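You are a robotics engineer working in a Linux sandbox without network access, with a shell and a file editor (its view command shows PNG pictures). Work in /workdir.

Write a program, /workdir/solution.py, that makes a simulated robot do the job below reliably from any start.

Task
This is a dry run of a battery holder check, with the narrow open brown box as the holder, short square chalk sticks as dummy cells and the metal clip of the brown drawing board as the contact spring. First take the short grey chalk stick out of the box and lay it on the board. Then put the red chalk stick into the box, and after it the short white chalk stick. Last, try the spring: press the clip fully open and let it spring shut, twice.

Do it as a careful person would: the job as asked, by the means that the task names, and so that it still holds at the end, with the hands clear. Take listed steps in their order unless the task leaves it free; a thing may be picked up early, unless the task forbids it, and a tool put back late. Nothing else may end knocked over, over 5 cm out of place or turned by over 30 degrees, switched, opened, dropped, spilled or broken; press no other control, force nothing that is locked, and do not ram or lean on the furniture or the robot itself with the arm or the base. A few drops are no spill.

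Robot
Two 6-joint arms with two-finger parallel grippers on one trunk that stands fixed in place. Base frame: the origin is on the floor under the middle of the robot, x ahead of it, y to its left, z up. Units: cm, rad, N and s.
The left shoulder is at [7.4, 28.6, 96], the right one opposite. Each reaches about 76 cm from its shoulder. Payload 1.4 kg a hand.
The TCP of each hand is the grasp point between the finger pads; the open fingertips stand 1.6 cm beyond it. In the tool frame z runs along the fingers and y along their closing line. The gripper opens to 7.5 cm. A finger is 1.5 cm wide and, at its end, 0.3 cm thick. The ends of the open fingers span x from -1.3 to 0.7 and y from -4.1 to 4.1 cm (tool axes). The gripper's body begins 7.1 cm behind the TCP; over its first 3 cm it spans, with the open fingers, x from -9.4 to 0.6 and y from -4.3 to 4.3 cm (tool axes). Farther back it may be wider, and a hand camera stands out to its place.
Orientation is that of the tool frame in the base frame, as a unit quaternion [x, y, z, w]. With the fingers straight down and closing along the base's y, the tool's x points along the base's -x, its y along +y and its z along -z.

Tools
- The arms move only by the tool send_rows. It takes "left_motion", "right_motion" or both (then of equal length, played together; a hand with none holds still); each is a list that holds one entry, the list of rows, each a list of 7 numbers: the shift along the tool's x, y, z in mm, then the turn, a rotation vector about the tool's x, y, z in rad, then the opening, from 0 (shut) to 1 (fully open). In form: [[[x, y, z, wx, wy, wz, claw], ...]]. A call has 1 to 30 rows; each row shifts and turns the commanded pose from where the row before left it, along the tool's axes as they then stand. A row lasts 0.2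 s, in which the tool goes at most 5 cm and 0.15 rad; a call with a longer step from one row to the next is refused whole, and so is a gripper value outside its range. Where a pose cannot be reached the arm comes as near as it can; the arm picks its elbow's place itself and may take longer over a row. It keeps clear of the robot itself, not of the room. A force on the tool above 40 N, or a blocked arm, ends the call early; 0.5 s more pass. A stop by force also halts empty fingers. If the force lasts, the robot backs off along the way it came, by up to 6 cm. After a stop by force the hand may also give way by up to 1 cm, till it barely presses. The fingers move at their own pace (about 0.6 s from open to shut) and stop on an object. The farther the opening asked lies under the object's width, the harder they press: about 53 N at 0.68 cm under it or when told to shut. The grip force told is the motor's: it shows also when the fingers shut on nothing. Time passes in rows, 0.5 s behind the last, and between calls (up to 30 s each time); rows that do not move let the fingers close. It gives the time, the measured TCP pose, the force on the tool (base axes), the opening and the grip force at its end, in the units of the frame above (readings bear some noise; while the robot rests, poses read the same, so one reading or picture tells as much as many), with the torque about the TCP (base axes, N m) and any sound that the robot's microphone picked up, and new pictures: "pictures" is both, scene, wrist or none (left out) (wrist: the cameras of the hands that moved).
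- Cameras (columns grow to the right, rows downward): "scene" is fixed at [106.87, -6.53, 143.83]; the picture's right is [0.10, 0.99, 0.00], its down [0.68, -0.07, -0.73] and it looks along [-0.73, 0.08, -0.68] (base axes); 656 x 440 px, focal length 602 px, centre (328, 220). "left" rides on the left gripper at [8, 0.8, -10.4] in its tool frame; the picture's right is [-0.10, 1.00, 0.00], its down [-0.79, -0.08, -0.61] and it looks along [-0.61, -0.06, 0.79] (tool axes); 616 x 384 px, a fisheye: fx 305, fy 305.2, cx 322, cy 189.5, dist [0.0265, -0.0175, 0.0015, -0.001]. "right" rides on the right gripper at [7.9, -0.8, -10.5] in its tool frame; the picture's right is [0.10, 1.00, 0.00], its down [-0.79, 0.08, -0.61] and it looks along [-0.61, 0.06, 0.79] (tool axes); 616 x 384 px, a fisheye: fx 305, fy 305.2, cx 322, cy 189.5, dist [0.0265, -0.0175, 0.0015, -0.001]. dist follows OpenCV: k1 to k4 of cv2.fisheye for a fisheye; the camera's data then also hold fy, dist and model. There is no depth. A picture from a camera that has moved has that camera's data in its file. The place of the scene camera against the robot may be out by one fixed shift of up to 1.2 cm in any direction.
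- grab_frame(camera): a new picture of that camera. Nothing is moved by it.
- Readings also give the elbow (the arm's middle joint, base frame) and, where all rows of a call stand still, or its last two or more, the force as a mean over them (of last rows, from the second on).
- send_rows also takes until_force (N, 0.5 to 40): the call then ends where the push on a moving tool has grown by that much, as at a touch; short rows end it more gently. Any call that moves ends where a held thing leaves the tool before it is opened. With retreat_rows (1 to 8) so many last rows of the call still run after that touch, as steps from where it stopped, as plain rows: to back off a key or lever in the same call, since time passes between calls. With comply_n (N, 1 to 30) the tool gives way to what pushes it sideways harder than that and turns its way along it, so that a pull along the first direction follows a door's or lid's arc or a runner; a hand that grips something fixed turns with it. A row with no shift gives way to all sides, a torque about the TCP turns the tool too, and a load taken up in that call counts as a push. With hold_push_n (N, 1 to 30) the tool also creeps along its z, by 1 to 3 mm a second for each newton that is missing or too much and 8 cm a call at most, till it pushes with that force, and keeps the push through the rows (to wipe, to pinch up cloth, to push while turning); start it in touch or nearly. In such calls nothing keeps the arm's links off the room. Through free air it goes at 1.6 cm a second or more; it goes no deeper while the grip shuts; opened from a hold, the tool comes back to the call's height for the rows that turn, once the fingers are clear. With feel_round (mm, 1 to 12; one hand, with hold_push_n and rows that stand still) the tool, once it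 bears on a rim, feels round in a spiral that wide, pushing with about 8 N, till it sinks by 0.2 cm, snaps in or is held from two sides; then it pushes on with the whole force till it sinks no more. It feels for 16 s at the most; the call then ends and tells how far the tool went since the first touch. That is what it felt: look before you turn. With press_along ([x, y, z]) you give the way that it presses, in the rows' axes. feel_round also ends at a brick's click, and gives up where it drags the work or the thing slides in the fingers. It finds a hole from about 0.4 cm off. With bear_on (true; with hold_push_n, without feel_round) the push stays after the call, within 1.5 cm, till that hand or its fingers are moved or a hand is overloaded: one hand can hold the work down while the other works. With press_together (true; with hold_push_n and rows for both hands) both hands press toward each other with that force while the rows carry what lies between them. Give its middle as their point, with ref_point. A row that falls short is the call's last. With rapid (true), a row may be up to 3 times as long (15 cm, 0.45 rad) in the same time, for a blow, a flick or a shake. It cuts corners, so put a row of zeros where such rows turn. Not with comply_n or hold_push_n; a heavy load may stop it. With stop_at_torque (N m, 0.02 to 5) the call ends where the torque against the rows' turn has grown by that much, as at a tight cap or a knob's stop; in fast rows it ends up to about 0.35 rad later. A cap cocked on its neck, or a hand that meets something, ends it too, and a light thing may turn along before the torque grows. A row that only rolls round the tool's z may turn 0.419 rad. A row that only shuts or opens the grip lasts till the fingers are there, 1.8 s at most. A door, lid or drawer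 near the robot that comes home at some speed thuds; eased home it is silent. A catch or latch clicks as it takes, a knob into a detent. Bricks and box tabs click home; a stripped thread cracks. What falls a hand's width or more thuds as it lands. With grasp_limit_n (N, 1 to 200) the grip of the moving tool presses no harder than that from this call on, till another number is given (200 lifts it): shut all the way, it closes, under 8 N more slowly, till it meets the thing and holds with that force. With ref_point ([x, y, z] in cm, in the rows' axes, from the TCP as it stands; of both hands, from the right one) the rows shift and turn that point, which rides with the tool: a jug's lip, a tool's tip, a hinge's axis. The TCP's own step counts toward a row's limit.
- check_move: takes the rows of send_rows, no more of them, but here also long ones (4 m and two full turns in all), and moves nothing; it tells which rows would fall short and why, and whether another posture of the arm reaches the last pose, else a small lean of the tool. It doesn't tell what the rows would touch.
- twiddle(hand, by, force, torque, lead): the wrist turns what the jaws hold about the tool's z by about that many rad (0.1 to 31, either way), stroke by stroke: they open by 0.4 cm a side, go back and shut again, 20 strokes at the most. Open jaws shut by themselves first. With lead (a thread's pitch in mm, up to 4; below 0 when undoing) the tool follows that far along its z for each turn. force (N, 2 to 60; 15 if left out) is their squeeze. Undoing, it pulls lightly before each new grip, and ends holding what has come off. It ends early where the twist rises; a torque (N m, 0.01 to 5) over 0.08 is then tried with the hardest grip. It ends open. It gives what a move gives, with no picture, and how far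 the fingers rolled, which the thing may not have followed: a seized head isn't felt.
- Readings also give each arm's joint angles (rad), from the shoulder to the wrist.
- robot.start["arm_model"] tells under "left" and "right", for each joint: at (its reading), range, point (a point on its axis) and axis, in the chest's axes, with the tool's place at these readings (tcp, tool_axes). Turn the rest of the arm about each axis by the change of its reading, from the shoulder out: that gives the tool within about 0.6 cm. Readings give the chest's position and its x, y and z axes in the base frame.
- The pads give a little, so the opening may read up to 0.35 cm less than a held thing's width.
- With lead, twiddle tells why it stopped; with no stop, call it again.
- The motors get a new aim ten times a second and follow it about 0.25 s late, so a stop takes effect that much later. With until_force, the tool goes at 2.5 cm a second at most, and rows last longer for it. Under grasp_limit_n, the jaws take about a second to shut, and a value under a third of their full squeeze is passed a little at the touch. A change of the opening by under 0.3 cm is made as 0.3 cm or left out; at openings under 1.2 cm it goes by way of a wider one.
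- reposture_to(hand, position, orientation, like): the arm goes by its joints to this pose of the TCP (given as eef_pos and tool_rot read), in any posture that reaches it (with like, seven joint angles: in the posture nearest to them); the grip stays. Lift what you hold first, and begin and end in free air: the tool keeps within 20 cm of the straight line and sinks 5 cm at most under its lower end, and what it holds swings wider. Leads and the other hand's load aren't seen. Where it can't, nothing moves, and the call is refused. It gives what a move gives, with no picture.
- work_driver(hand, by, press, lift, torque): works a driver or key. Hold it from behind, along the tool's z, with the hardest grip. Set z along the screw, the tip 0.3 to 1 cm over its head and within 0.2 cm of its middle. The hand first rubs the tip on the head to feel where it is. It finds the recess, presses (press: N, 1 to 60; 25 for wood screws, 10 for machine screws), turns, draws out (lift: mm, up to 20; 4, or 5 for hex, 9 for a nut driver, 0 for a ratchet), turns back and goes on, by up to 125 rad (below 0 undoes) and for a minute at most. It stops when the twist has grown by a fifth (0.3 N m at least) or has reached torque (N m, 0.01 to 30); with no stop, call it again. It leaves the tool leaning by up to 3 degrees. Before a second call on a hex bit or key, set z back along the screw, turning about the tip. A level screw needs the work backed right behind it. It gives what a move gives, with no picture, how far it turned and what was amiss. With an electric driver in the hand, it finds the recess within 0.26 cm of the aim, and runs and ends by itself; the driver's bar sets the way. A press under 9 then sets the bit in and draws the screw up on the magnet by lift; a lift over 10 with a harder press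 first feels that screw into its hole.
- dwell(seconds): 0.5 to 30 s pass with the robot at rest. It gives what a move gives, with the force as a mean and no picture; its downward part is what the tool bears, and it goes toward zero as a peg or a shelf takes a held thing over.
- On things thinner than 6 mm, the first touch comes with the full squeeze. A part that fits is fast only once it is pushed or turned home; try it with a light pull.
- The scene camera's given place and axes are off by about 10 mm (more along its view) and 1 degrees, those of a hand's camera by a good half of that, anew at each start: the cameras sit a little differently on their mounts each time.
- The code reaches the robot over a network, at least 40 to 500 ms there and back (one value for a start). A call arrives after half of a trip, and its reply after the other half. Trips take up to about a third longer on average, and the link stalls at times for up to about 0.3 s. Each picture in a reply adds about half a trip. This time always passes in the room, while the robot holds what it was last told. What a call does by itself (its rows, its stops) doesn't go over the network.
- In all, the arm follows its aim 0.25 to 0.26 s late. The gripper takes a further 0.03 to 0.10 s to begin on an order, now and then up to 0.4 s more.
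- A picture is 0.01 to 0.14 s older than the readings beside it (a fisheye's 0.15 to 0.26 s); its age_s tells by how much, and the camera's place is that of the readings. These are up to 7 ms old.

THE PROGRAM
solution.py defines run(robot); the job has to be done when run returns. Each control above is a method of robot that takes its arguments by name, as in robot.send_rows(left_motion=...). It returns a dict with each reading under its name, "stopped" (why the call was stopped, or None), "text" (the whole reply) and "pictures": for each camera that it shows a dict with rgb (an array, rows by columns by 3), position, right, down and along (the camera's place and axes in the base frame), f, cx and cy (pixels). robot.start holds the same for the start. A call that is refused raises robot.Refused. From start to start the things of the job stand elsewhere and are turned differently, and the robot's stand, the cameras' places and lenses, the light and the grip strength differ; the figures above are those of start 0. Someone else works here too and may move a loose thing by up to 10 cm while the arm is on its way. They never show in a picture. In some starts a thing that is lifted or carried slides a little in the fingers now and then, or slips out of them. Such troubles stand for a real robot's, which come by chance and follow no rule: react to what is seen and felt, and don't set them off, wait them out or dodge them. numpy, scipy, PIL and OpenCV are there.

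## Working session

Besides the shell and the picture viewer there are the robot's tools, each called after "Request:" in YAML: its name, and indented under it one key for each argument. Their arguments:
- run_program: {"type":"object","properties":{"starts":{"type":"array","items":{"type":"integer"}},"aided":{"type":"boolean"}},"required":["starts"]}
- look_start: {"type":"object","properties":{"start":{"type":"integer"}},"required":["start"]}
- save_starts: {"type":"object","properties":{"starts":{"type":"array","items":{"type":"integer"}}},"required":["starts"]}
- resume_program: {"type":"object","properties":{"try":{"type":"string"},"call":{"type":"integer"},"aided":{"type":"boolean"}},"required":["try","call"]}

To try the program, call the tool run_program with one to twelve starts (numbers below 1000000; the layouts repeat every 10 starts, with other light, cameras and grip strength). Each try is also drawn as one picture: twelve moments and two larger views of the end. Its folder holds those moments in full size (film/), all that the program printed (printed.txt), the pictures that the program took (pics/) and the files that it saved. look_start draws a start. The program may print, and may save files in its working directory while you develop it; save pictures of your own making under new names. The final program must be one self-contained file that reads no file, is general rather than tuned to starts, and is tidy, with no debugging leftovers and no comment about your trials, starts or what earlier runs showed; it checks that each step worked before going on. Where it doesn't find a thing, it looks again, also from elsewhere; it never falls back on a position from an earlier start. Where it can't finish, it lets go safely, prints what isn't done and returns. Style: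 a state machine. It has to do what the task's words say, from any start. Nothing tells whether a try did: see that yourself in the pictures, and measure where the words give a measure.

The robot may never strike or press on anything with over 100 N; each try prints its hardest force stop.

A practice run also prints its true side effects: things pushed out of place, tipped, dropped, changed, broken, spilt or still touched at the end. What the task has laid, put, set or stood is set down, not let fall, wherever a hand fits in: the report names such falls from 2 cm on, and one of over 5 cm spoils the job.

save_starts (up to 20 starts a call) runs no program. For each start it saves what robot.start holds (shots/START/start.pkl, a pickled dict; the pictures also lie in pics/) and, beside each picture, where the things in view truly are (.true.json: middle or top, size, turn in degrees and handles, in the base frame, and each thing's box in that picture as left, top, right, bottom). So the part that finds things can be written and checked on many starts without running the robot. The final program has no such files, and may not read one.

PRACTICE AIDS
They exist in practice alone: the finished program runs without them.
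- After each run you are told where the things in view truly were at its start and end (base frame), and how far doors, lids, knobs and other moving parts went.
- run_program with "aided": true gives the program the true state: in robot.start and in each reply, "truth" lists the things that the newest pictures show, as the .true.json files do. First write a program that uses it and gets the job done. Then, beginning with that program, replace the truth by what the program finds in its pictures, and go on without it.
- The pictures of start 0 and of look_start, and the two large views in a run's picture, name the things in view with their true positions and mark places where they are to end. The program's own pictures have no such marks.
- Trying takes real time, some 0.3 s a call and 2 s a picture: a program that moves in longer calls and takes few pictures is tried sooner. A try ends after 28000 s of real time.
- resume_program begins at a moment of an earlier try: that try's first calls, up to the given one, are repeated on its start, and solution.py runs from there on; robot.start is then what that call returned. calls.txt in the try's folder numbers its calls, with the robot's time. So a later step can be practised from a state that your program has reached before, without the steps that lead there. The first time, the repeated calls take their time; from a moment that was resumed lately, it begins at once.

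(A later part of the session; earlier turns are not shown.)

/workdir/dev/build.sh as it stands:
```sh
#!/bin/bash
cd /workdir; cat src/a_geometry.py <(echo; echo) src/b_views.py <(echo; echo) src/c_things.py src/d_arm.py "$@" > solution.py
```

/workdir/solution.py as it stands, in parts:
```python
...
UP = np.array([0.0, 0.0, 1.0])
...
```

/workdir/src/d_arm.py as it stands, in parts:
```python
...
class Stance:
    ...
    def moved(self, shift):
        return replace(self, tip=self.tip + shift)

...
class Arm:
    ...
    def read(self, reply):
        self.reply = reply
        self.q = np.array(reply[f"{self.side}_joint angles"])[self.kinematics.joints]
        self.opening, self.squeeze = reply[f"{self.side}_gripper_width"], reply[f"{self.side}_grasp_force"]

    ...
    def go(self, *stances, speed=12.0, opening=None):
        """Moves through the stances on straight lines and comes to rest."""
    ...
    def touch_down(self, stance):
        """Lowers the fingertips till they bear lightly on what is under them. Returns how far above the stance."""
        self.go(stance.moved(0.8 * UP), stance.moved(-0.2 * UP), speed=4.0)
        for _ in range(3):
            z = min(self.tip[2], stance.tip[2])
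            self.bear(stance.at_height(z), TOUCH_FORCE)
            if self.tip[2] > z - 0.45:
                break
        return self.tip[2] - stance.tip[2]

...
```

```bash
cd /workdir && for d in runs/066_*; do echo -n "${d#runs/} "; awk '/^   press /{last=$0} /^   released/{n=split(last,a,"]"); split(a[2],b," "); split(last,c," "); printf "[F%s rise %s shut %s] ", c[2], b[1], $2} END{print ""}' $d/out.txt; done; cat src/a_geometry.py
```

```text
066_start408 [F23.0 rise 1.12 shut 1.43] [F23.0 rise 1.19 shut 1.43] 
066_start415 [F23.0 rise 1.18 shut 1.34] [F23.0 rise 1.2 shut 1.36] 
066_start424 [F26.0 rise 1.15 shut 1.27] [F26.0 rise 1.16 shut 1.25] 
066_start425 [F23.0 rise 1.19 shut 1.43] [F23.0 rise 1.15 shut 1.39] 
066_start428 [F23.0 rise 1.16 shut 1.38] [F23.0 rise 1.21 shut 1.4] 
066_start430 [F23.0 rise 1.16 shut 1.32] [F23.0 rise 1.19 shut 1.34] 
066_start431 [F23.0 rise 1.17 shut 1.45] [F23.0 rise 1.15 shut 1.43] 
066_start436 [F26.0 rise 1.19 shut 1.43] [F26.0 rise 1.15 shut 1.45] 
066_start455 [F23.0 rise 1.29 shut 1.36] [F23.0 rise 1.23 shut 1.28] 
066_start456 [F26.0 rise 1.21 shut 1.37] [F26.0 rise 1.2 shut 1.37] 
066_start458 [F23.0 rise 1.22 shut 1.37] [F23.0 rise 1.16 shut 1.47] 
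066_start472 [F23.0 rise 1.06 shut 1.45] [F23.0 rise 1.11 shut 1.4] 
"""Dry run of a battery holder check with three chalk sticks, a box and a drawing board's clip.

The arms' readings are some degrees off, so every wrist picture is matched to the grain of the
table, which calibrates the arms and cameras as the job goes on. Things are found by colour and
outline, and the fingers are steered to them by sight. Lengths are in cm, angles in rad.
"""
import itertools
from contextlib import suppress
from copy import copy
from dataclasses import dataclass, replace
from functools import cached_property

import cv2
import numpy as np
from scipy.spatial.transform import Rotation

UP = np.array([0.0, 0.0, 1.0])
FINGERS_DOWN = np.diag([-1.0, 1.0, -1.0])
TABLE_GUESS = 76.0
ROW_TIME = 0.2

# The hand, in its tool frame.
FULL_OPENING = 7.5
TIP = np.array([0.1, 0.0, 1.6])
FINGER_APEX = np.array([0.6, 0.15, 1.6])
FINGER_FRONT = 0.65
FINGER_SECTIONS = [(1.6, -0.4, 0.3), (0.65, -1.45, 0.45), (-0.9, -2.6, 0.75), (-2.6, -3.5, 1.45),
                   (-5.2, -5.1, 2.55), (-6.2, -9.4, 2.55)]  # z, rear x, thickness

# The way of working.
SURE, LIKELY = 0.6, 0.35  # scores of a thing's match with a picture
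WORK_MIDDLE, WORK_HALF_SIZE, FARTHEST = np.array([48.0, 0.0, 0.0]), 36.0, 68.0
LOW_HOVER, OVER_CLIP, HIGH_HOVER = 4.0, 5.2, 7.0  # heights of the fingertips over the table
LOOKING_RADII = (25.0, 56.0)  # how near to its shoulder and how far from it a hand goes for a look
LOOSE_OPENING, WIDEST_HOLD = 1.25, 0.745
PINCH_TRIES, PINCH_FORCE, HOLD_FORCE = 30, 1.8, 0.7
TOUCH_FORCE = 4.5
PRESS_FORCES = np.arange(8.0, 37.0, 3.0)
CALIBRATION_VIEWS = [((-5, 2, 0), 15, 0.0), ((0, -2, 0), 11, -0.9), ((3, 2, 0), 8, 0.7),
                     ((-3, 8, 0), 12, 0.3), ((0, 12, 0), 9, -0.4), ((-6, 4, 0), 17, -0.3)]  # shift, height, turn


# ---------------------------------------------------------------------------------- geometry

def turn(vector):
    """Rotation matrix of a rotation vector."""
    return cv2.Rodrigues(np.asarray(vector, float))[0]


def turn_vector(matrix):
    return cv2.Rodrigues(np.ascontiguousarray(matrix, float))[0].ravel()


def unit(angle):
    return np.array([np.cos(angle), np.sin(angle), 0.0])


def wrap(angle, period=2 * np.pi):
    return (angle + period / 2) % period - period / 2


def flat_distance(first, second):
    """The distance between two points as seen from above."""
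    return np.linalg.norm((first - second)[:2])


def ramp(value, low, high):
    return np.clip((value - low) / (high - low), 0.0, 1.0)


def skew(vectors):
    return np.cross(np.eye(3), vectors[..., None, :])


def attitude(heading, pitch=0.0, roll=0.0):
    """Tool axes that close across `heading`, pitched along that line and rolled about it."""
    return turn(heading * UP) @ turn([roll, 0, 0]) @ turn([0, -pitch, 0]) @ FINGERS_DOWN


def cuboid(length, width, height):
    return np.array(list(itertools.product((-length / 2, length / 2), (-width / 2, width / 2), (0.0, height))))


def finger_sections(opening):
    """Corners of the fingers' cross-sections in the tool frame: [finger, section, corner, xyz]."""
    return np.array([[[(x, side * (opening / 2 + y), z) for x in (rear, FINGER_FRONT) for y in (0, thickness)]
                      for z, rear, thickness in FINGER_SECTIONS] for side in (-1, 1)])


class Kinematics:
    """One arm's joint model, in the base frame."""

    MIN_ELBOW = 0.6
    JOINT_MARGIN = 0.05

    def __init__(self, start, side):
        model = start["arm_model"][side]
        chest, origin = np.array(start["chest axes"], float).T, np.array(start["chest position"], float)
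        self.joints = [i for i, axis in enumerate(model["axis"]) if np.any(axis)]
        self.rest = np.array(model["at"])[self.joints]
        self.low, self.high = (np.array(model["range"])[self.joints] + [self.JOINT_MARGIN, -self.JOINT_MARGIN]).T
        self.low[2] = self.MIN_ELBOW
        self.points = np.array(model["point"])[self.joints] @ chest.T + origin
        self.axes = np.array(model["axis"])[self.joints] @ chest.T
        self.axes /= np.linalg.norm(self.axes, axis=1, keepdims=True)
        self.tcp = chest @ model["tcp"] + origin
        self.tool = nearest_rotation(chest @ np.array(model["tool_axes"]).T)

    def chain(self, q):
        """TCP, tool axes, and each joint's axis and point."""
        rotation, shift, axes, points = np.eye(3), np.zeros(3), [], []
        for axis, point, angle in zip(self.axes, self.points, q - self.rest):
            axes.append(rotation @ axis)
            points.append(rotation @ point + shift)
            rotation = rotation @ turn(axis * angle)
            shift = points[-1] - rotation @ point
        return rotation @ self.tcp + shift, rotation @ self.tool, np.array(axes), np.array(points)

    def forward(self, q):
        return self.chain(q)[:2]

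    def inverse(self, tcp, tool, q, offsets):
        """Joint readings that bring the tool to a pose, given the readings' offsets; None if out of reach."""
        last = np.inf
        for _ in range(40):
            at, rotation, axes, points = self.chain(q + offsets)
            error = np.r_[tcp - at, 20 * turn_vector(tool @ rotation.T)]
            size = np.linalg.norm(error)
            if size < 0.01:
                return q
            if abs(last - size) < 0.01 * size:
                break
            last = size
            jacobian = np.vstack([np.cross(axes, at - points).T, 20 * axes.T])
            step = np.linalg.solve(jacobian.T @ jacobian + 0.05 * np.eye(6), jacobian.T @ error)
            q = np.clip(q + step * min(1.0, 0.6 / np.abs(step).max()), self.low, self.high)
        return None

    def bearing(self, point):
        return np.arctan2(point[1] - self.points[0, 1], point[0] - self.points[0, 0])

    def radius(self, point):
        return flat_distance(point, self.points[0])


def nearest_rotation(matrix):
    u, _, vt = np.linalg.svd(matrix)
    return u @ vt
```

```bash
cd /workdir && cat src/b_views.py
```

```text
# ---------------------------------------------------------------------------------- pictures

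class View:
    """A picture with its camera model and the best estimate of where it was taken from."""

    FISHEYE_RIM = 1.04

    def __init__(self, picture, side=None, q=None, opening=None):
        self.rgb, self.side, self.q, self.opening = picture["rgb"], side, q, opening
        self.focal = np.array([picture["f"], picture.get("fy", picture["f"])])
        self.centre = np.array([picture["cx"], picture["cy"]]) - 0.5
        self.distortion = picture["dist"] if picture.get("model") == "fisheye" else None
        self.told_place = np.array(picture["position"], float)
        self.told_axes = nearest_rotation(np.array([picture["right"], picture["down"], picture["along"]]).T)
        self.place, self.axes = self.told_place, self.told_axes
        self.tcp = self.tool = None
        self.own = np.zeros(6)  # shift and turn of this picture that the arm's model does not explain
        self.shown = np.ones(self.rgb.shape[:2], np.float32)

    def project(self, points):
        local = (points - self.place) @ self.axes
        if self.distortion is None:
            scale = 1 / np.maximum(local[..., 2], 1e-3)
        else:
            off_axis = np.maximum(np.hypot(local[..., 0], local[..., 1]), 1e-9)
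            angle = np.arctan2(off_axis, local[..., 2])
            bent = angle * np.polyval([*self.distortion[::-1], 1.0], np.minimum(angle, self.FISHEYE_RIM) ** 2)
            scale = bent / off_axis
        return self.centre + self.focal * local[..., :2] * scale[..., None]

    def sample(self, points, *images):
        """Values of the images at a 2-d array of points; zero outside the picture."""
        pixels = self.project(points).astype(np.float32)
        return [cv2.remap(image, pixels, None, cv2.INTER_LINEAR) for image in images]

    def share(self, colour, points):
        """How much of what the picture shows at the points has the colour."""
        value, shown = self.sample(points, self.colours[colour], self.shown)
        return (value * shown).sum() / (shown.sum() + 1)

    def with_hand_at(self, tool):
        """The same picture and mask, as if the fingertips stood at the origin with these tool axes."""
        view, rotation = copy(self), tool @ self.tool.T
        view.place, view.axes = rotation @ (self.place - self.tcp - self.tool @ TIP), rotation @ self.axes
        return view

    def mask_hand(self):
        """Marks what the fingers, the hand's body and the fisheye's dark rim cover."""
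        self.shown[:] = 0
        cv2.circle(self.shown, np.int32(self.centre), int(self.FISHEYE_RIM * self.focal[0]), 1, -1)
        parts = [finger[i:i + 2].reshape(-1, 3) for finger in finger_sections(self.opening) for i in range(5)]
        parts += [cuboid(10.0, 1.0, 3.5) + [-4.3, y, -9.3] for y in np.arange(-5.0, 5.5)]
        for part in parts:
            self.mask(self.tcp + part @ self.tool.T)

    def mask(self, corners):
        hull = cv2.convexHull(np.int32(np.round(self.project(corners))))
        cv2.fillConvexPoly(self.shown, hull, 0)
        cv2.polylines(self.shown, [hull], True, 0, 5)

    def balanced(self):
        """The picture's red, green and blue, smoothed and freed of the cast that its neutral parts show."""
        rgb = cv2.GaussianBlur(self.rgb.astype(np.float32), (0, 0), 0.7) + 6
        lit = rgb[(rgb[..., 1] > 70) & (rgb.max(2) < 250)]
        tints, cast = np.log(lit / lit[:, 1:2]), np.float32([0.03, 0.0, -0.05])
        for width in (0.25, 0.12):
            neutral = np.abs(tints - cast).sum(1) < width
            if neutral.sum() > 500:
                cast = np.median(tints[neutral], axis=0)
        return cv2.split(rgb * np.exp(-cast))

    @cached_property
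    def colours(self):
        """How well each pixel fits each kind of surface, from 0 to 1."""
        r, g, b = self.balanced()
        redness, yellowness = np.log(r / g), np.log(g / b)
        sure = (yellowness > 0.85) & (redness < 0.47) & (r > 70)
        table_r, table_gb = 185.0, 110.0
        if sure.sum() > 500:  # a bright table's red is clipped, so its green has a say
            table_r, table_gb = np.median(np.maximum(r, 1.25 * g)[sure]), np.median((g - b)[sure])
        red = ramp(redness, 0.41, 0.58) * (1 - ramp(g / table_r, 0.47, 0.62))
        plain = 1 - ramp(redness + yellowness, 0.14, 0.32)
        glare = np.maximum(ramp(r / table_r, 0.8, 0.92), ramp((g - b) / table_gb, 0.33, 0.48))
        wood, light = (1 - red) * (1 - plain), b / table_r
        return {"table": wood * np.maximum(ramp(yellowness, 0.55, 0.85), glare),
                "brown": wood * (1 - ramp(yellowness, 0.4, 1.1)) * (1 - glare),
                "red": red,
                "metal": plain,
                "white": plain * ramp(light, 0.54, 0.75),
                "grey": plain * ramp(light, 0.16, 0.27) * (1 - ramp(light, 0.92, 1.08))}

    def grain(self, grid):
        """The table's fine pattern on a grid of points, and where it can be trusted."""
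        green, table, shown = self.sample(grid, self.rgb[..., 1].astype(np.float32), self.colours["table"], self.shown)
        cm_per_pixel = ((grid - self.place) ** 2).sum(-1) / (self.place[2] - grid[..., 2]) / self.focal[0]
        good = cv2.erode(np.float32((table > 0.5) & (shown > 0.99) & (cm_per_pixel < 0.32)), np.ones((5, 5)))
        level = np.log(green + 10) * good
        fine, coarse = (cv2.GaussianBlur(level, (0, 0), s) / (cv2.GaussianBlur(good, (0, 0), s) + 1e-6)
                        for s in (1.2, 6))
        return np.clip(fine - coarse, -0.1, 0.1) * good, good


def peak_offset(scores):
    """Sub-pixel offset of a correlation's peak from its middle, and its sharpness; None if there is no clear one."""
    i, j = np.unravel_index(scores.argmax(), scores.shape)
    if scores[i, j] < 0.55 or min(i, j) == 0 or max(i, j) == len(scores) - 1:
        return None
    near = scores[i - 1:i + 2, j - 1:j + 2].astype(float)
    slope = np.array([near[2, 1] - near[0, 1], near[1, 2] - near[1, 0]]) / 2
    twist = (near[2, 2] + near[0, 0] - near[2, 0] - near[0, 2]) / 4
    bend = -np.array([[np.diff(near[:, 1], 2)[0], twist], [twist, np.diff(near[1], 2)[0]]])
    if np.linalg.eigvalsh(bend)[0] < 1e-4:
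        return None
    offset = np.array([i, j]) - len(scores) // 2 + np.clip(np.linalg.solve(bend, slope), -1, 1)
    return offset, np.linalg.cholesky(bend / (1.05 - near[1, 1])).T


def match_grain(first, second, table_z, reach):
    """Patches of table seen in both views: their rays in each camera's frame, and their weights."""
    cell, half = 0.1, 20
    grid = flat_grid(first.place + 10 * first.axes[:, 2], 24, cell, table_z)
    (one, one_good), (two, two_good) = first.grain(grid), second.grain(grid)
    wide = half + int(reach / cell)
    found = []
    for i, j in itertools.product(range(wide, len(grid) - wide, half), repeat=2):
        patch = np.s_[i - half:i + half, j - half:j + half]
        if min(one_good[patch].mean(), two_good[patch].mean()) > 0.8:
            around = two[i - wide:i + wide, j - wide:j + wide]
            peak = peak_offset(cv2.matchTemplate(around, one[patch], cv2.TM_CCOEFF_NORMED))
            if peak:
                found.append((grid[i, j], grid[i, j] + cell * np.r_[peak[0], 0], peak[1] * 3 / cell))
    if len(found) < 8:
        return None
    here, there, weights = map(np.array, zip(*found))
    return (here - first.place) @ first.axes, (there - second.place) @ second.axes, weights


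def flat_grid(centre, half_size, cell, z):
    steps = np.arange(-half_size, half_size, cell)
    return np.stack(np.meshgrid(centre[0] + steps, centre[1] + steps, [z], indexing="ij"), -1)[:, :, 0]


def fingertip_pixels(views):
    """The two open fingers' apexes, from pictures in which only the background changes; None if unclear."""
    view = views[-1]
    brightest = np.max([cv2.GaussianBlur(v.rgb[..., 0].astype(np.float32), (0, 0), 0.6) for v in views], axis=0)
    expected, apexes = view.project(view.tcp + apex_points(view.opening) @ view.tool.T), []
    for x, y in np.int32(expected):
        window = brightest[y - 50:y + 50, x - 50:x + 50]
        finger, background = np.percentile(window, 3), np.median(window[:25])
        _, labels, stats, _ = cv2.connectedComponentsWithStats(np.uint8(window < 0.6 * finger + 0.4 * background))
        if background < 1.5 * finger + 15 or len(stats) < 2:
            return None
        rows, columns = np.nonzero(labels == 1 + stats[1:, cv2.CC_STAT_AREA].argmax())
        top = rows.min()
        column = columns[rows < top + 3].mean()
        pointed = np.sum(rows == top + 3) < 12 and 7 < np.sum(rows == top + 12) < 20
        if top == 0 or abs(column - 50) > 36 or not pointed:
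            return None
        apexes.append([x - 50 + column, y - 50 + top - 0.5])
    span, expected_span = complex(*np.diff(apexes, axis=0)[0]), complex(*np.diff(expected, axis=0)[0])
    size, tilt = abs(span / expected_span), np.angle(span / expected_span)
    return np.array(apexes) if abs(size - 1) < 0.15 and abs(tilt) < 0.05 else None


def apex_points(opening):
    return (FINGER_APEX + [0, opening / 2, 0]) * [[1, -1, 1], [1, 1, 1]]


class Survey:
    """Bundle adjustment of both arms' offsets, the cameras' places and the table's height."""

    ARM_SPREAD = [0.02, 0.03, 0.04, 0.06, 0.06, 0.05] + [0.7] * 3 + [0.012] * 3 + [2.0] * 3
    WRIST_SPREAD = [0.1] * 3 + [0.004] * 3
    SCENE_SPREAD = [1.5] * 3 + [0.025] * 3
    SLOTS = {"left": 1, "right": 16}
    SHARED = 31

    def __init__(self, kinematics):
        self.kinematics = kinematics
        self.begin(None)

    def begin(self, scene):
        """Starts afresh from a scene picture."""
        self.scene, self.scene_height = scene, None
        self.views, self.matches, self.fingertips = [scene], {}, {}
        self.shared = np.zeros(self.SHARED)  # the table's height, then each arm's fifteen numbers

    @property
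    def table_z(self):
        return TABLE_GUESS + self.shared[0]

    def arm(self, side):
        """Joint offsets, the shift and turn of the camera on its mount, and the shift of the whole arm."""
        return np.split(self.shared[self.SLOTS[side]:self.SLOTS[side] + 15], [6, 9, 12])

    def knows(self, side):
        """Whether the fingertips were seen and three of the hand's pictures are tied to others."""
        return side in self.fingertips and len({view for view, _ in self.matches if view.side == side}) >= 3

    def take_scale(self):
        """Fixes the scene camera's height over the table by how large it sees the board."""
        for guess in candidates(self.scene, BOARD, WORK_MIDDLE, WORK_HALF_SIZE + BOARD.length / 2, self.table_z, 1):
            board = fit(self.scene, fit(self.scene, guess, 1.5), 1.5, free_scale=True)
            if board.score > SURE:
                self.scene_height = (self.scene.place[2] - self.table_z) / board.scale
                self.adjust()

    def scene_view(self, picture):
        view = View(picture)
        view.place, view.axes = self.scene.place, self.scene.axes
        return view

    def add(self, view):
        """Ties a wrist picture to the scene picture and to its neighbours."""
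        apart = [(np.linalg.norm(other.place - view.place), i) for i, other in enumerate(self.views) if other.side]
        partners = [self.scene] + [self.views[i] for distance, i in sorted(apart) if 2 < distance < 25][:2]
        known = sum(other.side == view.side for other, _ in self.matches)
        self.views.append(view)
        for reach in (9.0, 1.5, 0.5) if known < 4 else (2.0, 0.5):
            for other in partners:
                self.matches.pop((view, other), None)
                match = match_grain(view, other, self.table_z, reach)
                if match:
                    self.matches[view, other] = match
            misfits = self.adjust()
        for other in partners:
            if misfits.get((view, other), 0) > 1.5:
                del self.matches[view, other]
                self.adjust()
        self.find_fingertips(view.side)
        if known < 12:
            self.take_scale()
        view.mask_hand()

    def find_fingertips(self, side):
        """Fixes the camera's place on the hand by where it sees the fingertips."""
        views = [view for view in self.views if view.side == side and view.opening > FULL_OPENING - 0.1]
        if views[-1:] == self.views[-1:] and (len(views) < 6 or side not in self.fingertips):
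            pixels = fingertip_pixels(views)
            if pixels is not None:
                self.fingertips[side] = views[-1], pixels
                self.adjust()

    def pose(self, view):
        """Updates a view's pose. Returns the derivative of its shift and turn by the shared numbers."""
        derivative = np.zeros((6, self.SHARED))
        place, axes = view.told_place, view.told_axes
        if view.side:
            offsets, shift, twist, arm_shift = self.arm(view.side)
            read_tcp, read_tool = self.kinematics[view.side].forward(view.q)
            tcp, tool, joint_axes, joint_points = self.kinematics[view.side].chain(view.q + offsets)
            place = tcp + tool @ (read_tool.T @ (place - read_tcp) + shift)
            axes = tool @ turn(twist) @ read_tool.T @ axes
            slot = self.SLOTS[view.side]
            derivative[:, slot:slot + 6] = np.vstack([np.cross(joint_axes, place - joint_points).T, joint_axes.T])
            derivative[:, slot + 6:slot + 12] = np.kron(np.eye(2), tool)
            derivative[:3, slot + 12:slot + 15] = np.eye(3)
            place, tcp = place + arm_shift, tcp + arm_shift
            view.tcp, view.tool = place + view.own[:3] + turn(view.own[3:]) @ (tcp - place), turn(view.own[3:]) @ tool
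        view.place, view.axes = place + view.own[:3], turn(view.own[3:]) @ axes
        return derivative

    def adjust(self):
        """Robust Gauss-Newton steps over all that was seen. Returns each pair of views' typical misfit."""
        spread = np.concatenate([[2.0], self.ARM_SPREAD * 2]
                                + [self.WRIST_SPREAD if view.side else self.SCENE_SPREAD for view in self.views])
        columns = {view: self.SHARED + 6 * i + np.arange(6) for i, view in enumerate(self.views)}
        misfits = {}
        for tolerance in (12, 5, 2, 1.2, 1.2):
            derivatives = {view: self.pose(view) for view in self.views}
            terms = list(self.anchors())
            for pair, (*rays, weights) in self.matches.items():
                gap, jacobian = self.table_gap(pair, rays, derivatives)
                gap = np.einsum("nij,nj->ni", weights, gap)
                size = np.linalg.norm(gap, axis=1)
                misfits[pair], trust = np.median(size), 1 / np.hypot(1, size / tolerance)
                jacobian = (weights @ jacobian * trust[:, None, None]).reshape(2 * len(gap), -1)
                terms.append((np.r_[:self.SHARED, columns[pair[0]], columns[pair[1]]],
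                              (gap * trust[:, None]).ravel(), jacobian))
            values = np.concatenate([self.shared] + [view.own for view in self.views])
            normal, gradient = np.diag(spread ** -2), values / spread ** 2
            for used, residual, jacobian in terms:
                normal[np.ix_(used, used)] += jacobian.T @ jacobian
                gradient[used] += jacobian.T @ residual
            values = values - np.linalg.solve(normal, gradient)
            self.shared = values[:self.SHARED]
            for view in self.views:
                view.own = values[columns[view]]
        for view in self.views:
            self.pose(view)
        return misfits

    def table_gap(self, pair, rays, derivatives):
        """How far apart matched rays meet the table, with the derivative by the shared and both views' numbers."""
        gap, shared, own = 0, 0, []
        for view, local, sign in zip(pair, rays, (1, -1)):
            ray = local @ view.axes.T
            slope, drop = ray / ray[:, 2:], self.table_z - view.place[2]
            gap = gap + sign * (view.place + slope * drop)[:, :2]
            by_shift = sign * (np.eye(3) - slope[:, :, None] * UP)[:, :2]
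            own.append(np.concatenate([by_shift, -by_shift @ skew(slope * drop)], axis=2))
            shared = shared + own[-1] @ derivatives[view]
            shared[:, :, 0] += sign * slope[:, :2]
        return gap, np.concatenate([shared] + own, axis=2)

    def anchors(self):
        """The board's size, the hands' read places and the fingertips' pixels, as (columns, residual, derivative)."""
        for view in self.views[1:]:
            spread, kinematics = 1.5, self.kinematics[view.side]
            offsets, *_, arm_shift = self.arm(view.side)
            tcp, _, axes, points = kinematics.chain(view.q + offsets)
            residual = tcp + arm_shift - kinematics.forward(view.q)[0]
            jacobian = np.c_[np.cross(axes, tcp - points).T, np.eye(3)]
            yield self.SLOTS[view.side] + np.r_[:6, 12:15], residual / spread, jacobian / spread
        if self.scene_height:
            spread = 0.3
            residual = self.scene.place[2] - self.table_z - self.scene_height
            yield [0, self.SHARED + 2], np.array([residual]) / spread, np.array([[-1.0, 1.0]]) / spread
        for side, (view, pixels) in self.fingertips.items():
            spread, step = 0.7, 1e-3
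            tips = view.tcp + apex_points(view.opening) @ view.tool.T
            seen = view.project(tips)
            motions = [np.tile(axis, (2, 1)) for axis in view.tool.T]
            motions += [np.cross(axis, tips - view.place) for axis in view.tool.T]
            jacobian = np.array([(view.project(tips - step * motion) - seen).ravel() / step for motion in motions]).T
            yield self.SLOTS[side] + np.arange(6, 12), (seen - pixels).ravel() / spread, jacobian / spread
```

```bash
cd /workdir && cat src/c_things.py src/e_bench.py
```

```text
# ------------------------------------------------------------------------------------ things

@dataclass(frozen=True)
class Kind:
    name: str
    colour: str
    length: float
    width: float
    height: float
    slack: float = 0.4  # how far its outline may be off and still count as a match


STICK_SIDE = 0.63
GREY = Kind("grey stick", "grey", 4.7, STICK_SIDE, STICK_SIDE)
RED = Kind("red stick", "red", 6.5, STICK_SIDE, STICK_SIDE)
WHITE = Kind("white stick", "white", 5.6, STICK_SIDE, STICK_SIDE)
STICKS = (GREY, RED, WHITE)
BOX = Kind("box", "brown", 15.0, 5.0, 1.8, slack=0.6)
BOARD = Kind("board", "brown", 35.0, 25.0, 0.4, slack=1.0)
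BOX_WALL = 0.15
HOMES = {GREY: BOARD, RED: BOX, WHITE: BOX}

# The clip, in the board's frame.
CLIP_PARTS = [(14.5, 0.0, 5.0, 9.0, 1.9), (16.7, 0.0, 1.8, 5.8, 3.3)]  # x, y, length, width, height: jaw and tail
CLIP_TOUCH = (17.25, 0.0, 3.25)
CLIP_STROKE = (0.62, 1.25)  # how far the tail's edge goes outward and down
JAW_WIDTH, JAW_SHUT, JAW_RISE = 9.0, 1.3, 1.15


@dataclass(frozen=True, eq=False)
class Thing:
    """A block that lies flat, with the middle of its underside at `foot` and its length along `yaw`."""

    kind: Kind
    foot: np.ndarray
    yaw: float
    score: float = 0.0
    seen: float = 0.0
    scale: float = 1.0
    shaded: bool = False  # whether only its top shows its colour
    pinned: bool = False  # whether both a side and an end of it were seen

    def world(self, local):
        return self.foot + np.asarray(local) @ turn(self.yaw * UP).T

    def local(self, points):
        return (points - self.foot) @ turn(self.yaw * UP)

    def at_height(self, z):
        return replace(self, foot=np.r_[self.foot[:2], z])

    def grid(self, along, across, height):
        return self.world(np.stack(np.meshgrid(along, across, [height], indexing="ij"), -1)[:, :, 0])

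    def corners(self):
        return self.world(self.scale * cuboid(self.kind.length, self.kind.width, self.kind.height))

    def edges(self):
        """Points all along its long edges."""
        return np.linspace(*np.split(self.corners(), 2), 20).reshape(-1, 3)

    def inset(self, points):
        """How far inside the footprint the points lie; negative outside."""
        return ([self.kind.length / 2, self.kind.width / 2] - np.abs(self.local(points)[..., :2])).min(-1)

    def gap(self, points):
        """Distance from the block of the nearest of the points; negative if one is inside or under it."""
        local = self.local(points)
        beyond = np.c_[np.abs(local[:, :2]) - [self.kind.length / 2, self.kind.width / 2],
                       local[:, 2] - self.kind.height]
        return (np.linalg.norm(np.maximum(beyond, 0), axis=1) + np.minimum(beyond.max(1), 0)).min()

    def part(self, x, y, length, width, height):
        return Thing(Kind("part", "", length, width, height), self.world([x, y, 0]), self.yaw)


def outline(view, thing):
    """Points around a thing's coloured outline as the view sees it, all at one height, with outward normals."""
    corners = thing.corners()[1::2] if thing.shaded else thing.corners()
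    level = (corners[:, 2].min() + corners[:, 2].max()) / 2
    flat = view.place + (corners - view.place) * ((view.place[2] - level) / (view.place[2] - corners[:, 2:]))
    hull = flat[cv2.convexHull(np.float32(flat[:, :2]), returnPoints=False).ravel()]
    edges = np.roll(hull, -1, axis=0) - hull
    lengths = np.linalg.norm(edges, axis=1)
    points, normals = [], []
    for start, edge, length in zip(hull, edges, lengths):
        if length > 0.015 * lengths.sum():
            count = max(5, int(120 * length / lengths.sum()))
            points.append(start + np.linspace(0.12, 0.88, count)[:, None] * edge)
            normals.append(np.tile(np.cross(edge, UP) / length, (count, 1)))
    return np.vstack(points), np.vstack(normals)


def hidden(view, thing, points, neighbour):
    """Which points of an outline may be lost: the board's at its clip, the box's at the board, a stick's at a wall."""
    if thing.kind is BOARD:
        return np.abs(thing.local(points)[:, 1]) < JAW_WIDTH / 2 + 1
    if neighbour is None:
        return np.zeros(len(points), bool)
    top = neighbour.foot[2] + neighbour.kind.height
    inset = neighbour.inset(points + (view.place - points) * ((top - points[:, 2:]) / (view.place[2] - points[:, 2:])))
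    if thing.kind is BOX:
        return inset > -1.5
    return np.where(neighbour.inset(points) > -0.3, inset < 0.35, inset > -0.2)


def fit(view, thing, reach, neighbour=None, free_scale=False):
    """Moves a thing till its outline lies on the edges of its colour, and scores the match."""
    colour = view.colours[thing.kind.colour]
    band = 0.25 if thing.kind.width < 1 else 0.4
    cell = band / 6
    for span in np.maximum(reach * np.array([1, 1, 0.5, 0.3, 0.2]), 0.3):
        points, normals = outline(view, thing)
        steps = cell * np.arange(-round(span / cell) - 6, round(span / cell) + 7)
        value, shown = view.sample(points[:, None] + steps[:, None] * normals[:, None], colour, view.shown)
        drop = cv2.filter2D(value, -1, np.float32([[1, 2, 3, 4, 5, 6, 0, -6, -5, -4, -3, -2, -1]]) / 21)
        drop = (drop * (cv2.erode(shown, np.ones((1, 13))) > 0.99) * (1 - 0.25 * (steps / span) ** 2))[:, 6:-6]
        offset = steps[6:-6][drop.argmax(1)]
        used = (drop.max(1) > 0.22) & ~hidden(view, thing, points, neighbour)
        arms = points - thing.foot
        rows = np.c_[normals[:, :2], np.cross(arms, normals)[:, 2], (arms * normals).sum(1) * free_scale][used]
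        change = np.zeros(4)
        for tolerance in span * np.array([2, 0.6, 0.3, 0.2]):
            weighted = rows.T / (1 + ((offset[used] - rows @ change) / tolerance) ** 2)
            change = np.linalg.solve(weighted @ rows + np.diag([0.3, 0.3, 1, 1]), weighted @ offset[used])
        thing = replace(thing, foot=thing.foot + [*change[:2], 0], yaw=thing.yaw + change[2],
                        scale=thing.scale * (1 + change[3]))
    return scored(view, thing, neighbour)


def scored(view, thing, neighbour=None):
    """The thing with how much of its outline the view shows, and how well its four sides match there."""
    points, normals = outline(view, thing)
    steps = np.maximum(thing.kind.slack * np.array([-2, -1, 1]), -thing.kind.width / 2)
    value, shown = view.sample(points[:, None] + steps[:, None] * normals[:, None],
                               view.colours[thing.kind.colour], view.shown)
    known = (shown.min(1) > 0.99) & ~hidden(view, thing, points, neighbour)
    sides = np.round((np.arctan2(normals[:, 1], normals[:, 0]) - thing.yaw) / (np.pi / 2)) % 4
    contrast = value[:, :2].max(1) - value[:, 2]
    shown_sides = [side for side in range(4) if np.sum(known & (sides == side)) > 2]
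    matches = [contrast[known & (sides == side)].mean() for side in shown_sides] or [0.0]
    return replace(thing, score=0.6 * np.mean(matches) + 0.4 * min(matches), seen=known.mean(),
                   pinned=len({side % 2 for side in shown_sides}) == 2)


def candidates(view, kind, middle, half_size, table_z, count=4):
    """The places in a square of the table that look most like the kind of thing."""
    cell, ring = (0.2, 0.6) if kind.width < 1 else (kind.length / 35, kind.length / 10)
    grid = flat_grid(middle, half_size, cell, table_z + kind.height / 2)
    value, shown = view.sample(grid, view.colours[kind.colour], view.shown)
    signed = (2 * value - 1) * shown
    size = int((np.hypot(kind.length, kind.width) / 2 + 2 * ring) / cell)
    stencil = np.stack(np.meshgrid(*[cell * np.arange(-size, size + 1)] * 2, [0], indexing="ij"), -1)[:, :, 0]
    yaws, scores = np.linspace(0, np.pi, 30, endpoint=False), []
    for yaw in yaws:
        inset = Thing(kind, np.zeros(3), yaw).inset(stencil)
        inside, around = inset >= 0, (inset < -ring / 2) & (inset > -1.5 * ring)
        kernel = np.float32(inside / inside.sum() - around / around.sum())
        scores.append(cv2.filter2D(signed, -1, kernel, borderType=cv2.BORDER_CONSTANT))
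    best, best_yaw = np.max(scores, axis=0), yaws[np.argmax(scores, axis=0)]
    for _ in range(count):
        at = np.unravel_index(best.argmax(), best.shape)
        if best[at] > 0.6:
            yield Thing(kind, np.r_[grid[at][:2], table_z], best_yaw[at])
        best[np.linalg.norm(grid - grid[at], axis=-1) < kind.length / 2] = 0


def facing_clip(view, board):
    """The board, turned so that its yaw points to the end that shows more metal."""
    def metal(turned):
        return view.sample(turned.grid(np.arange(12.5, 16, 0.5), np.arange(-3, 3.5), 1.0),
                           view.colours["metal"])[0].mean()

    return max((board, replace(board, yaw=wrap(board.yaw + np.pi))), key=metal)


def jaw_height(view, board):
    """How high the clip's jaw stands over the table, from how wide it looks to a camera above it."""
    cell = 0.04
    grid = board.grid(np.arange(10.0, 16.0, 0.1), np.arange(-8.0, 8.0, cell), JAW_SHUT)
    metal, = view.sample(grid, view.colours["metal"] * view.shown)
    width = max(np.sort((metal > 0.5).sum(1))[-3:].mean() * cell, cell)
    camera = view.place[2] - board.foot[2]
    return camera - (camera - JAW_SHUT) * JAW_WIDTH / width


# ------------------------------------------------------------------------ what lies where

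class Bench:
    """The latest known places of the things on the table. The board's yaw points to its clip."""

    def __init__(self, survey):
        self.survey, self.things = survey, {}
        self.held, self.confirmed = None, set()  # the stick in the hand; what the last picture showed beyond doubt

    def support_z(self, point):
        rises = [rise for kind, rise in ((BOX, BOX_WALL), (BOARD, BOARD.height))
                 if kind in self.things and self.things[kind].inset(point) > 0]
        return self.survey.table_z + max(rises, default=0.0)

    def refit(self, view, thing, reach):
        if thing.kind not in STICKS:
            return fit(view, thing.at_height(self.survey.table_z), reach, self.things.get(BOARD))
        thing = thing.at_height(self.support_z(thing.foot))
        box = self.things.get(BOX)
        fits = [fit(view, replace(thing, shaded=shaded), reach, box) for shaded in (False, True)]
        stick = max(fits, key=lambda fitted: fitted.score - 0.2 * fitted.shaded)
        inside = scored(view, self.within_walls(stick), box)
        return inside if inside.score > stick.score - 0.25 else stick

    def within_walls(self, stick):
        """A stick in the box, moved as far as it takes to lie between the walls, which may hide its ends."""
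        box = self.things.get(BOX)
        if box is None or box.inset(stick.foot) < 0.3:
            return stick
        room = np.array([BOX.length, BOX.width]) / 2 - BOX_WALL
        askew = wrap(stick.yaw - box.yaw - np.pi / 2, np.pi)
        if stick.kind is GREY and abs(askew) < 0.15:
            stick = replace(stick, yaw=stick.yaw - askew)
        middle = box.local(stick.foot)
        play = np.maximum(room - (box.local(stick.corners()) - middle)[:, :2].max(0), 0)
        return replace(stick, foot=box.world([*np.clip(middle[:2], -play, play), middle[2]]))

    def sightings(self, view, kind, middle, half_size):
        """What looks like the kind of thing in a square of the table, the most convincing first."""
        found = [self.refit(view, guess, 0.6 if kind in STICKS else 1.5)
                 for guess in candidates(view, kind, middle, half_size, self.survey.table_z)]
        if kind is BOARD:
            found = [facing_clip(view, board) for board in found]
        found = [thing for thing in found if thing.score > LIKELY and thing.seen > 0.3 and self.plausible(thing)]
        return sorted(found, key=lambda thing: -thing.score)

    def plausible(self, thing):
        if min(arm.radius(thing.foot) for arm in self.survey.kinematics.values()) > FARTHEST:
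            return False
        if thing.kind not in STICKS:
            return True
        on_clip = thing.kind is not RED and any(part.inset(thing.foot) > -0.5 for part in self.clip_parts())
        return not on_clip and all(other.inset(thing.foot) < 0 for other in self.other_sticks(thing.kind)
                                   if other.score > SURE)

    def update(self, view):
        """Follows the things that a wrist picture shows well, and forgets those that have left their place."""
        self.confirmed.clear()
        for kind in (BOARD, BOX, *STICKS):
            thing = self.things.get(kind)
            if thing is None or kind is self.held or flat_distance(thing.foot, view.place) > 20 + kind.length / 2:
                continue
            fitted = self.refit(view, thing, 1.2)
            if fitted.seen < (0.4 if kind in STICKS else 0.15):
                continue
            if fitted.score > SURE and (fitted.pinned or flat_distance(fitted.foot, thing.foot) < 0.7):
                self.confirm(fitted)
            elif not self.discover(view, kind, thing.foot, 14) and fitted.seen > 0.7 and fitted.score < LIKELY:
                del self.things[kind]

    def discover(self, view, kind, middle, half_size):
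        """Takes the thing's place from a picture if that is beyond doubt."""
        for thing in self.sightings(view, kind, middle, half_size + kind.length / 2)[:1]:
            if thing.score > SURE and thing.seen > 0.45 and (thing.pinned or kind is GREY):
                self.confirm(thing)
                return True
        return False

    def confirm(self, thing):
        self.things[thing.kind] = thing
        self.confirmed.add(thing.kind)

    def shows_home(self, view, kind, point):
        """Whether the picture bears out that a stick's home is at the point. The board's edges may be out of sight."""
        if HOMES[kind] is BOARD:
            return view.share("brown", flat_grid(point, 4, 0.5, point[2])) > 0.6
        inside = self.things[BOX].grid(np.arange(-7, 7.1, 0.25), np.arange(-2, 2.1, 0.25), BOX.height)
        return BOX in self.confirmed and view.share("table", inside) < 0.1

    def other_sticks(self, kind):
        return [self.things[other] for other in STICKS if other is not kind and other in self.things]

    def clip_parts(self):
        return [self.things[BOARD].part(*part) for part in CLIP_PARTS] if BOARD in self.things else []

    def obstacles(self, kind):
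        """All that stands up around a stick."""
        things = self.other_sticks(kind) + self.clip_parts()
        if BOX in self.things:
            x, y = (BOX.length - BOX_WALL) / 2, (BOX.width - BOX_WALL) / 2
            things += [self.things[BOX].part(sign * x, 0, BOX_WALL, BOX.width, BOX.height) for sign in (-1, 1)]
            things += [self.things[BOX].part(0, sign * y, BOX.length, BOX_WALL, BOX.height) for sign in (-1, 1)]
        return things

    def in_place(self, kind):
        """Whether a stick lies wholly in or on what it is meant for."""
        stick, home = self.things.get(kind), self.things.get(HOMES[kind])
        if stick is None or home is None:
            return False
        return home.inset(stick.corners()).min() > (1.0 if home.kind is BOARD else -0.1)

    def beside_box(self, kind):
        """Whether a stick lies outside the box and close to it."""
        stick, box = self.things.get(kind), self.things.get(BOX)
        return bool(stick and box) and box.inset(stick.foot) < 0 and box.gap(stick.edges()) < 1.2

    def at_end_wall(self, kind):
        along = self.things[HOMES[kind]].local(self.things[kind].corners())[:, 0]
        return HOMES[kind] is BOX and np.abs(along).max() > BOX.length / 2 - 0.3


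def clearance(points, obstacles):
    return min((obstacle.gap(points) for obstacle in obstacles), default=np.inf)


@dataclass(frozen=True)
class Grip:
    """How to take a stick. Its middle then lies `ahead` of the fingertips, and its underside `below` them."""

    kind: Kind
    stance: Stance
    opening: float
    ahead: float
    below: float
    room: float  # between the closing fingers and what stands around

    def stick_at(self, stance):
        return Thing(self.kind, stance.tip + self.ahead * unit(stance.heading) - self.below * UP, stance.heading)

    def rooms(self, stance, obstacles):
        """The room that the held stick and the loosened fingers have at a stance."""
        parts = self.stick_at(stance).edges(), stance.fingers(LOOSE_OPENING)
        return np.array([clearance(part, obstacles) for part in parts])


def plan_grip(arm, bench, stick):
    """The reachable grip across a stick that leaves the fingers most room."""
    obstacles, options = bench.obstacles(stick.kind), []
    if BOARD in bench.things and bench.things[BOARD].inset(stick.foot) < 0:
        obstacles.append(bench.things[BOARD])
    for heading in (wrap(stick.yaw), wrap(stick.yaw + np.pi)):
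        facing = np.cos(heading - arm.kinematics.bearing(stick.foot)) > 0.7
        least_pitch = 0.3 if stick.kind is GREY and facing else 0.0
        middle = arm.reaching(Stance(stick.foot, heading, least_pitch))
        if middle is None:
            continue
        for ahead, opening in itertools.product(np.arange(-1.5, 1.6, 0.25), (2.8, 2.0, 1.5)):
            stance = middle.moved(-ahead * unit(heading)).resting_on(stick.foot[2], opening)
            sweep = np.vstack([stance.fingers(width) for width in np.linspace(STICK_SIDE, opening, 3)])
            room = min(clearance(sweep, obstacles), 0.8)
            merit = (room + 0.15 * opening - 0.2 * abs(ahead) - abs(middle.roll)
                     - 0.3 * min(abs(heading - arm.stance.heading), 1.0) + 0.1 * arm.is_over(stance))
            options.append((merit, Grip(stick.kind, stance, opening, ahead, stance.tip[2] - stick.foot[2], room)))
    if not options:
        raise Setback(f"the {stick.kind.name} is out of reach")
    return max(options, key=lambda option: option[0])[1]


def plan_into_box(arm, bench, grip):
    """The stance that lays the held stick along the box, clear of all else and toward one end."""
    box, obstacles, options = bench.things[BOX], bench.obstacles(grip.kind), []
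    floor = bench.support_z(box.foot)
    for heading, end in itertools.product((wrap(box.yaw), wrap(box.yaw + np.pi)), (-1, 1)):
        farthest = box.world([4.0 * end, 0, 0]) + [0.7, 0, 0] - grip.ahead * unit(heading)
        leaned = arm.reaching(Stance(farthest, heading, grip.stance.pitch))
        if leaned is None:
            continue
        for along, across in itertools.product(np.arange(0, 4.3, 0.25), np.arange(-1.25, 1.3, 0.25)):
            tip = box.world([along * end, across, 0]) - grip.ahead * unit(heading)
            stance = replace(leaned, tip=tip).resting_on(floor, STICK_SIDE)
            rooms = grip.rooms(stance, obstacles)
            merit = (min(rooms.min(), 0.8) + 0.1 * np.minimum(rooms, 1.2).sum() + 0.15 * along * (grip.kind is RED)
                     - 0.5 * abs(leaned.roll) - 3 * (leaned.pitch - grip.stance.pitch)
                     - 0.4 * min(abs(heading - arm.stance.heading), 1.0) + 0.25 * arm.is_over(stance))
            options.append((merit, stance))
    if not options:
        raise Setback("the box is out of reach")
    return max(options, key=lambda option: option[0])[1]


def plan_onto_board(arm, bench, grip):
    """The reachable stance that lays the held stick on the board: right under the hand, or else near the middle."""
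    board, obstacles = bench.things[BOARD], bench.obstacles(grip.kind)
    grid = board.grid(np.arange(-13.5, 13.6, 1.5), np.arange(-8.75, 8.8, 1.25), BOARD.height).reshape(-1, 3)
    spots = [grip.stick_at(arm.here).at_height(grid[0, 2]).foot]
    spots += sorted(grid, key=lambda spot: 0.01 * np.linalg.norm(spot - board.foot) - board.inset(spot))
    rooms = [min(board.inset(spot), clearance(spot[None], obstacles) - 1) for spot in spots]
    for least_room, more_pitch in ((4.5, 0.0), (4.5, 0.12), (4.5, 0.25), (3.3, 0.25), (3.3, 0.4)):
        for spot in itertools.compress(spots, np.greater(rooms, least_room)):
            heading = arm.kinematics.bearing(spot)
            stance = Stance(spot - grip.ahead * unit(heading), heading, grip.stance.pitch + more_pitch)
            if all(arm.solve(stance.moved(shift)) is not None for shift in (LOW_HOVER * UP, unit(heading))):
                return stance.resting_on(spot[2], STICK_SIDE)
    raise Setback("the board is out of reach")


def plan_put_down(arm, bench, grip):
    """The stance that lays the held stick where it was taken or, if it is tight there, nearer to the shoulder."""
    back, obstacles = -unit(arm.kinematics.bearing(grip.stance.tip)), bench.obstacles(grip.kind)
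    stances = [grip.stance.moved(distance * back) for distance in np.arange(0.0, 12.0, 1.5)]
    stance = max(stances, key=lambda stance: min(*grip.rooms(stance, obstacles), 0.6))
    return stance.resting_on(bench.support_z(stance.tip), STICK_SIDE)


def plan_push(arm, box, stick):
    """The stances between which the shut fingers push the box, from within, away from a stick beside it."""
    local, half = box.local(stick.foot)[:2], np.array([BOX.length, BOX.width]) / 2
    axis = np.argmax(np.abs(local) - half)
    away = -np.sign(local[axis]) * unit(box.yaw + axis * np.pi / 2)
    end = box.foot + (half[axis] + 1.2) * away + 1.1 * UP
    stance = arm.reaching(Stance(end, arm.kinematics.bearing(end)))
    if stance is None:
        raise Setback("the box is out of reach")
    return stance.moved(-3.5 * away), stance


def plan_press(arm, board):
    """The stance that sets the shut fingers on the clip's tail, with the hand's camera over its jaw if it can be."""
    tail = board.world(CLIP_TOUCH)
    bearing = arm.kinematics.bearing(tail)
    stance = arm.reaching(Stance(tail, bearing + np.clip(wrap(board.yaw - bearing), -1.75, 1.75)))
    if stance is None:
        raise Setback("the clip is out of reach")
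    return stance
```

```bash
cd /workdir && python - <<'E'
p='src/d_arm.py'; s=open(p).read()
old="        self.go(stance.moved(0.8 * UP), stance.moved(-0.2 * UP), speed=4.0)\n"
new="        self.go(*(stance.moved(z * UP) for z in np.linspace(0.8, -0.2, 5)), speed=4.0)\n"
assert old in s
open(p,'w').write(s.replace(old,new))
E
dev/build.sh src/e_bench.py src/f_job.py dev/debug.py; cp solution.py tmp/solution_v63_debug.py; python -c "import ast;ast.parse(open('solution.py').read())"
```

```text
(no output)
```

Request:
run_program:
  starts: [456,302,458,303]
  aided: true

```text
start 456: the program ran to its end; ended at 222 s after 142 calls; force stops 0; side effects: none; picture: runs/067_start456/film.png
truly, at the start (base frame, cm): grey pastel stick middle [53.0, -14.0, 76.5], turned 0.0 degrees; drawing board top [39.0, 18.2, 76.4], turned 4.0 degrees; sanguine pastel stick middle [33.3, -16.6, 76.3], turned 52.0 degrees; willow box top [53.0, -14.0, 76.1], turned -90.0 degrees; white pastel stick middle [44.3, -15.2, 76.3], turned 95.0 degrees; drawing board clip middle [38.0, 33.6, 77.4], turned to -0.0 degrees (shut 0.0, open 32.0); drawing board middle [38.9, 19.4, 76.9], turned 4.0 degrees; willow charcoal box middle [53.0, -14.0, 76.9], turned -90.0 degrees; finished leaf study middle [71.5, 24.5, 76.0], its own corners [[56.1, 34.2, 76.0], [57.2, 13.2, 76.0], [86.9, 14.8, 76.2], [85.8, 35.7, 76.0]], 100% lying open; sandpaper block middle [62.0, -52.0, 76.4], turned -70.0 degrees
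truly, at the end (base frame, cm): grey pastel stick middle [38.8, 12.9, 76.7], turned 53.0 degrees; drawing board top [39.0, 18.2, 76.4], turned 4.0 degrees; sanguine pastel stick middle [52.6, -17.4, 76.5], turned 89.0 degrees; willow box top [52.8, -14.0, 76.1], turned -90.0 degrees; white pastel stick middle [53.0, -10.4, 76.5], turned 90.0 degrees; drawing board clip middle [38.0, 33.6, 77.4], turned to -0.0 degrees (shut 0.0, open 32.0); drawing board middle [38.9, 19.4, 76.9], turned 4.0 degrees; willow charcoal box middle [52.8, -14.0, 76.9], turned -90.0 degrees
truly, parts that move: drawing board clip turns from 0 (shut) to 32 (open) degrees: -0 at the start, -0 to 32 on the way, -0 at the end
The job is done.

start 302: the program ran to its end; ended at 259 s after 157 calls; force stops 0; side effects: none; picture: runs/067_start302/film.png
truly, at the start (base frame, cm): grey pastel stick middle [58.0, -9.0, 76.5], turned 0.0 degrees; drawing board top [48.0, 21.2, 76.4], turned -180.0 degrees; sanguine pastel stick middle [47.9, -2.2, 76.3], turned 161.0 degrees; willow box top [58.0, -9.0, 76.1], turned -90.0 degrees; white pastel stick middle [50.6, -7.9, 76.3], turned -41.0 degrees; drawing board clip middle [48.0, 5.8, 77.4], turned to -0.0 degrees (shut 0.0, open 32.0); drawing board middle [48.0, 20.0, 76.9], turned -180.0 degrees; willow charcoal box middle [58.0, -9.0, 76.9], turned -90.0 degrees
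truly, at the end (base frame, cm): grey pastel stick middle [43.4, 14.2, 76.7], turned 51.0 degrees; drawing board top [48.0, 21.2, 76.4], turned -180.0 degrees; sanguine pastel stick middle [58.0, -12.6, 76.5], turned -90.0 degrees; willow box top [57.5, -9.3, 76.1], turned -90.0 degrees; white pastel stick middle [58.2, -5.9, 76.5], turned 91.0 degrees; drawing board clip middle [48.0, 5.8, 77.4], turned to -0.0 degrees (shut 0.0, open 32.0); drawing board middle [48.0, 20.0, 76.9], turned -180.0 degrees
truly, parts that move: drawing board clip turns from 0 (shut) to 32 (open) degrees: -0 at the start, -0 to 32 on the way, -0 at the end
The job is done.

start 458: the program ran to its end; ended at 266 s after 173 calls; force stops 0; side effects: none; picture: runs/067_start458/film.png
truly, at the start (base frame, cm): grey pastel stick middle [58.0, -9.0, 76.5], turned 0.0 degrees; drawing board top [44.2, 22.5, 76.4], turned 172.0 degrees; sanguine pastel stick middle [49.0, -15.0, 76.3], turned 88.0 degrees; willow box top [58.0, -9.0, 76.1], turned -90.0 degrees; white pastel stick middle [34.7, -12.4, 76.3], turned -114.0 degrees; drawing board clip middle [42.1, 7.2, 77.4], turned to -0.0 degrees (shut 0.0, open 32.0); drawing board middle [44.0, 21.3, 76.9], turned 172.0 degrees; willow charcoal box middle [58.0, -9.0, 76.9], turned -90.0 degrees
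truly, at the end (base frame, cm): grey pastel stick middle [38.4, 16.0, 76.7], turned 54.0 degrees; drawing board top [44.2, 22.5, 76.4], turned 172.0 degrees; sanguine pastel stick middle [58.4, -12.2, 76.5], turned 92.0 degrees; willow box top [57.7, -9.2, 76.1], turned -90.0 degrees; white pastel stick middle [58.5, -5.3, 76.5], turned -88.0 degrees; drawing board clip middle [42.1, 7.2, 77.4], turned to -0.0 degrees (shut 0.0, open 32.0); drawing board middle [44.0, 21.3, 76.9], turned 172.0 degrees
truly, parts that move: drawing board clip turns from 0 (shut) to 32 (open) degrees: -0 at the start, -0 to 32 on the way, -0 at the end
The job is done.

start 303: the program ran to its end; ended at 307 s after 177 calls; force stops 0; side effects: none; picture: runs/067_start303/film.png
truly, at the start (base frame, cm): grey pastel stick middle [63.0, -14.0, 76.5], turned 0.0 degrees; drawing board top [52.4, 11.7, 76.4], turned -3.0 degrees; sanguine pastel stick middle [54.0, -11.9, 76.3], turned -170.0 degrees; willow box top [63.0, -14.0, 76.1], turned -90.0 degrees; white pastel stick middle [47.8, -10.0, 76.3], turned 104.0 degrees; drawing board clip middle [53.0, 27.1, 77.4], turned to -0.0 degrees (shut 0.0, open 32.0); drawing board middle [52.4, 12.9, 76.9], turned -3.0 degrees; sandpaper block middle [72.0, -52.0, 76.4], turned -70.0 degrees
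truly, at the end (base frame, cm): grey pastel stick middle [52.7, 8.7, 76.7], turned 40.0 degrees; drawing board top [52.4, 11.7, 76.4], turned -3.0 degrees; sanguine pastel stick middle [63.6, -17.6, 76.5], turned -89.0 degrees; willow box top [62.9, -14.4, 76.1], turned -89.0 degrees; white pastel stick middle [63.7, -10.8, 76.5], turned 92.0 degrees; drawing board clip middle [53.0, 27.1, 77.4], turned to -0.0 degrees (shut 0.0, open 32.0); drawing board middle [52.4, 12.9, 76.9], turned -3.0 degrees
truly, parts that move: drawing board clip turns from 0 (shut) to 32 (open) degrees: -0 at the start, -0 to 32 on the way, -0 at the end
The job is done.
```

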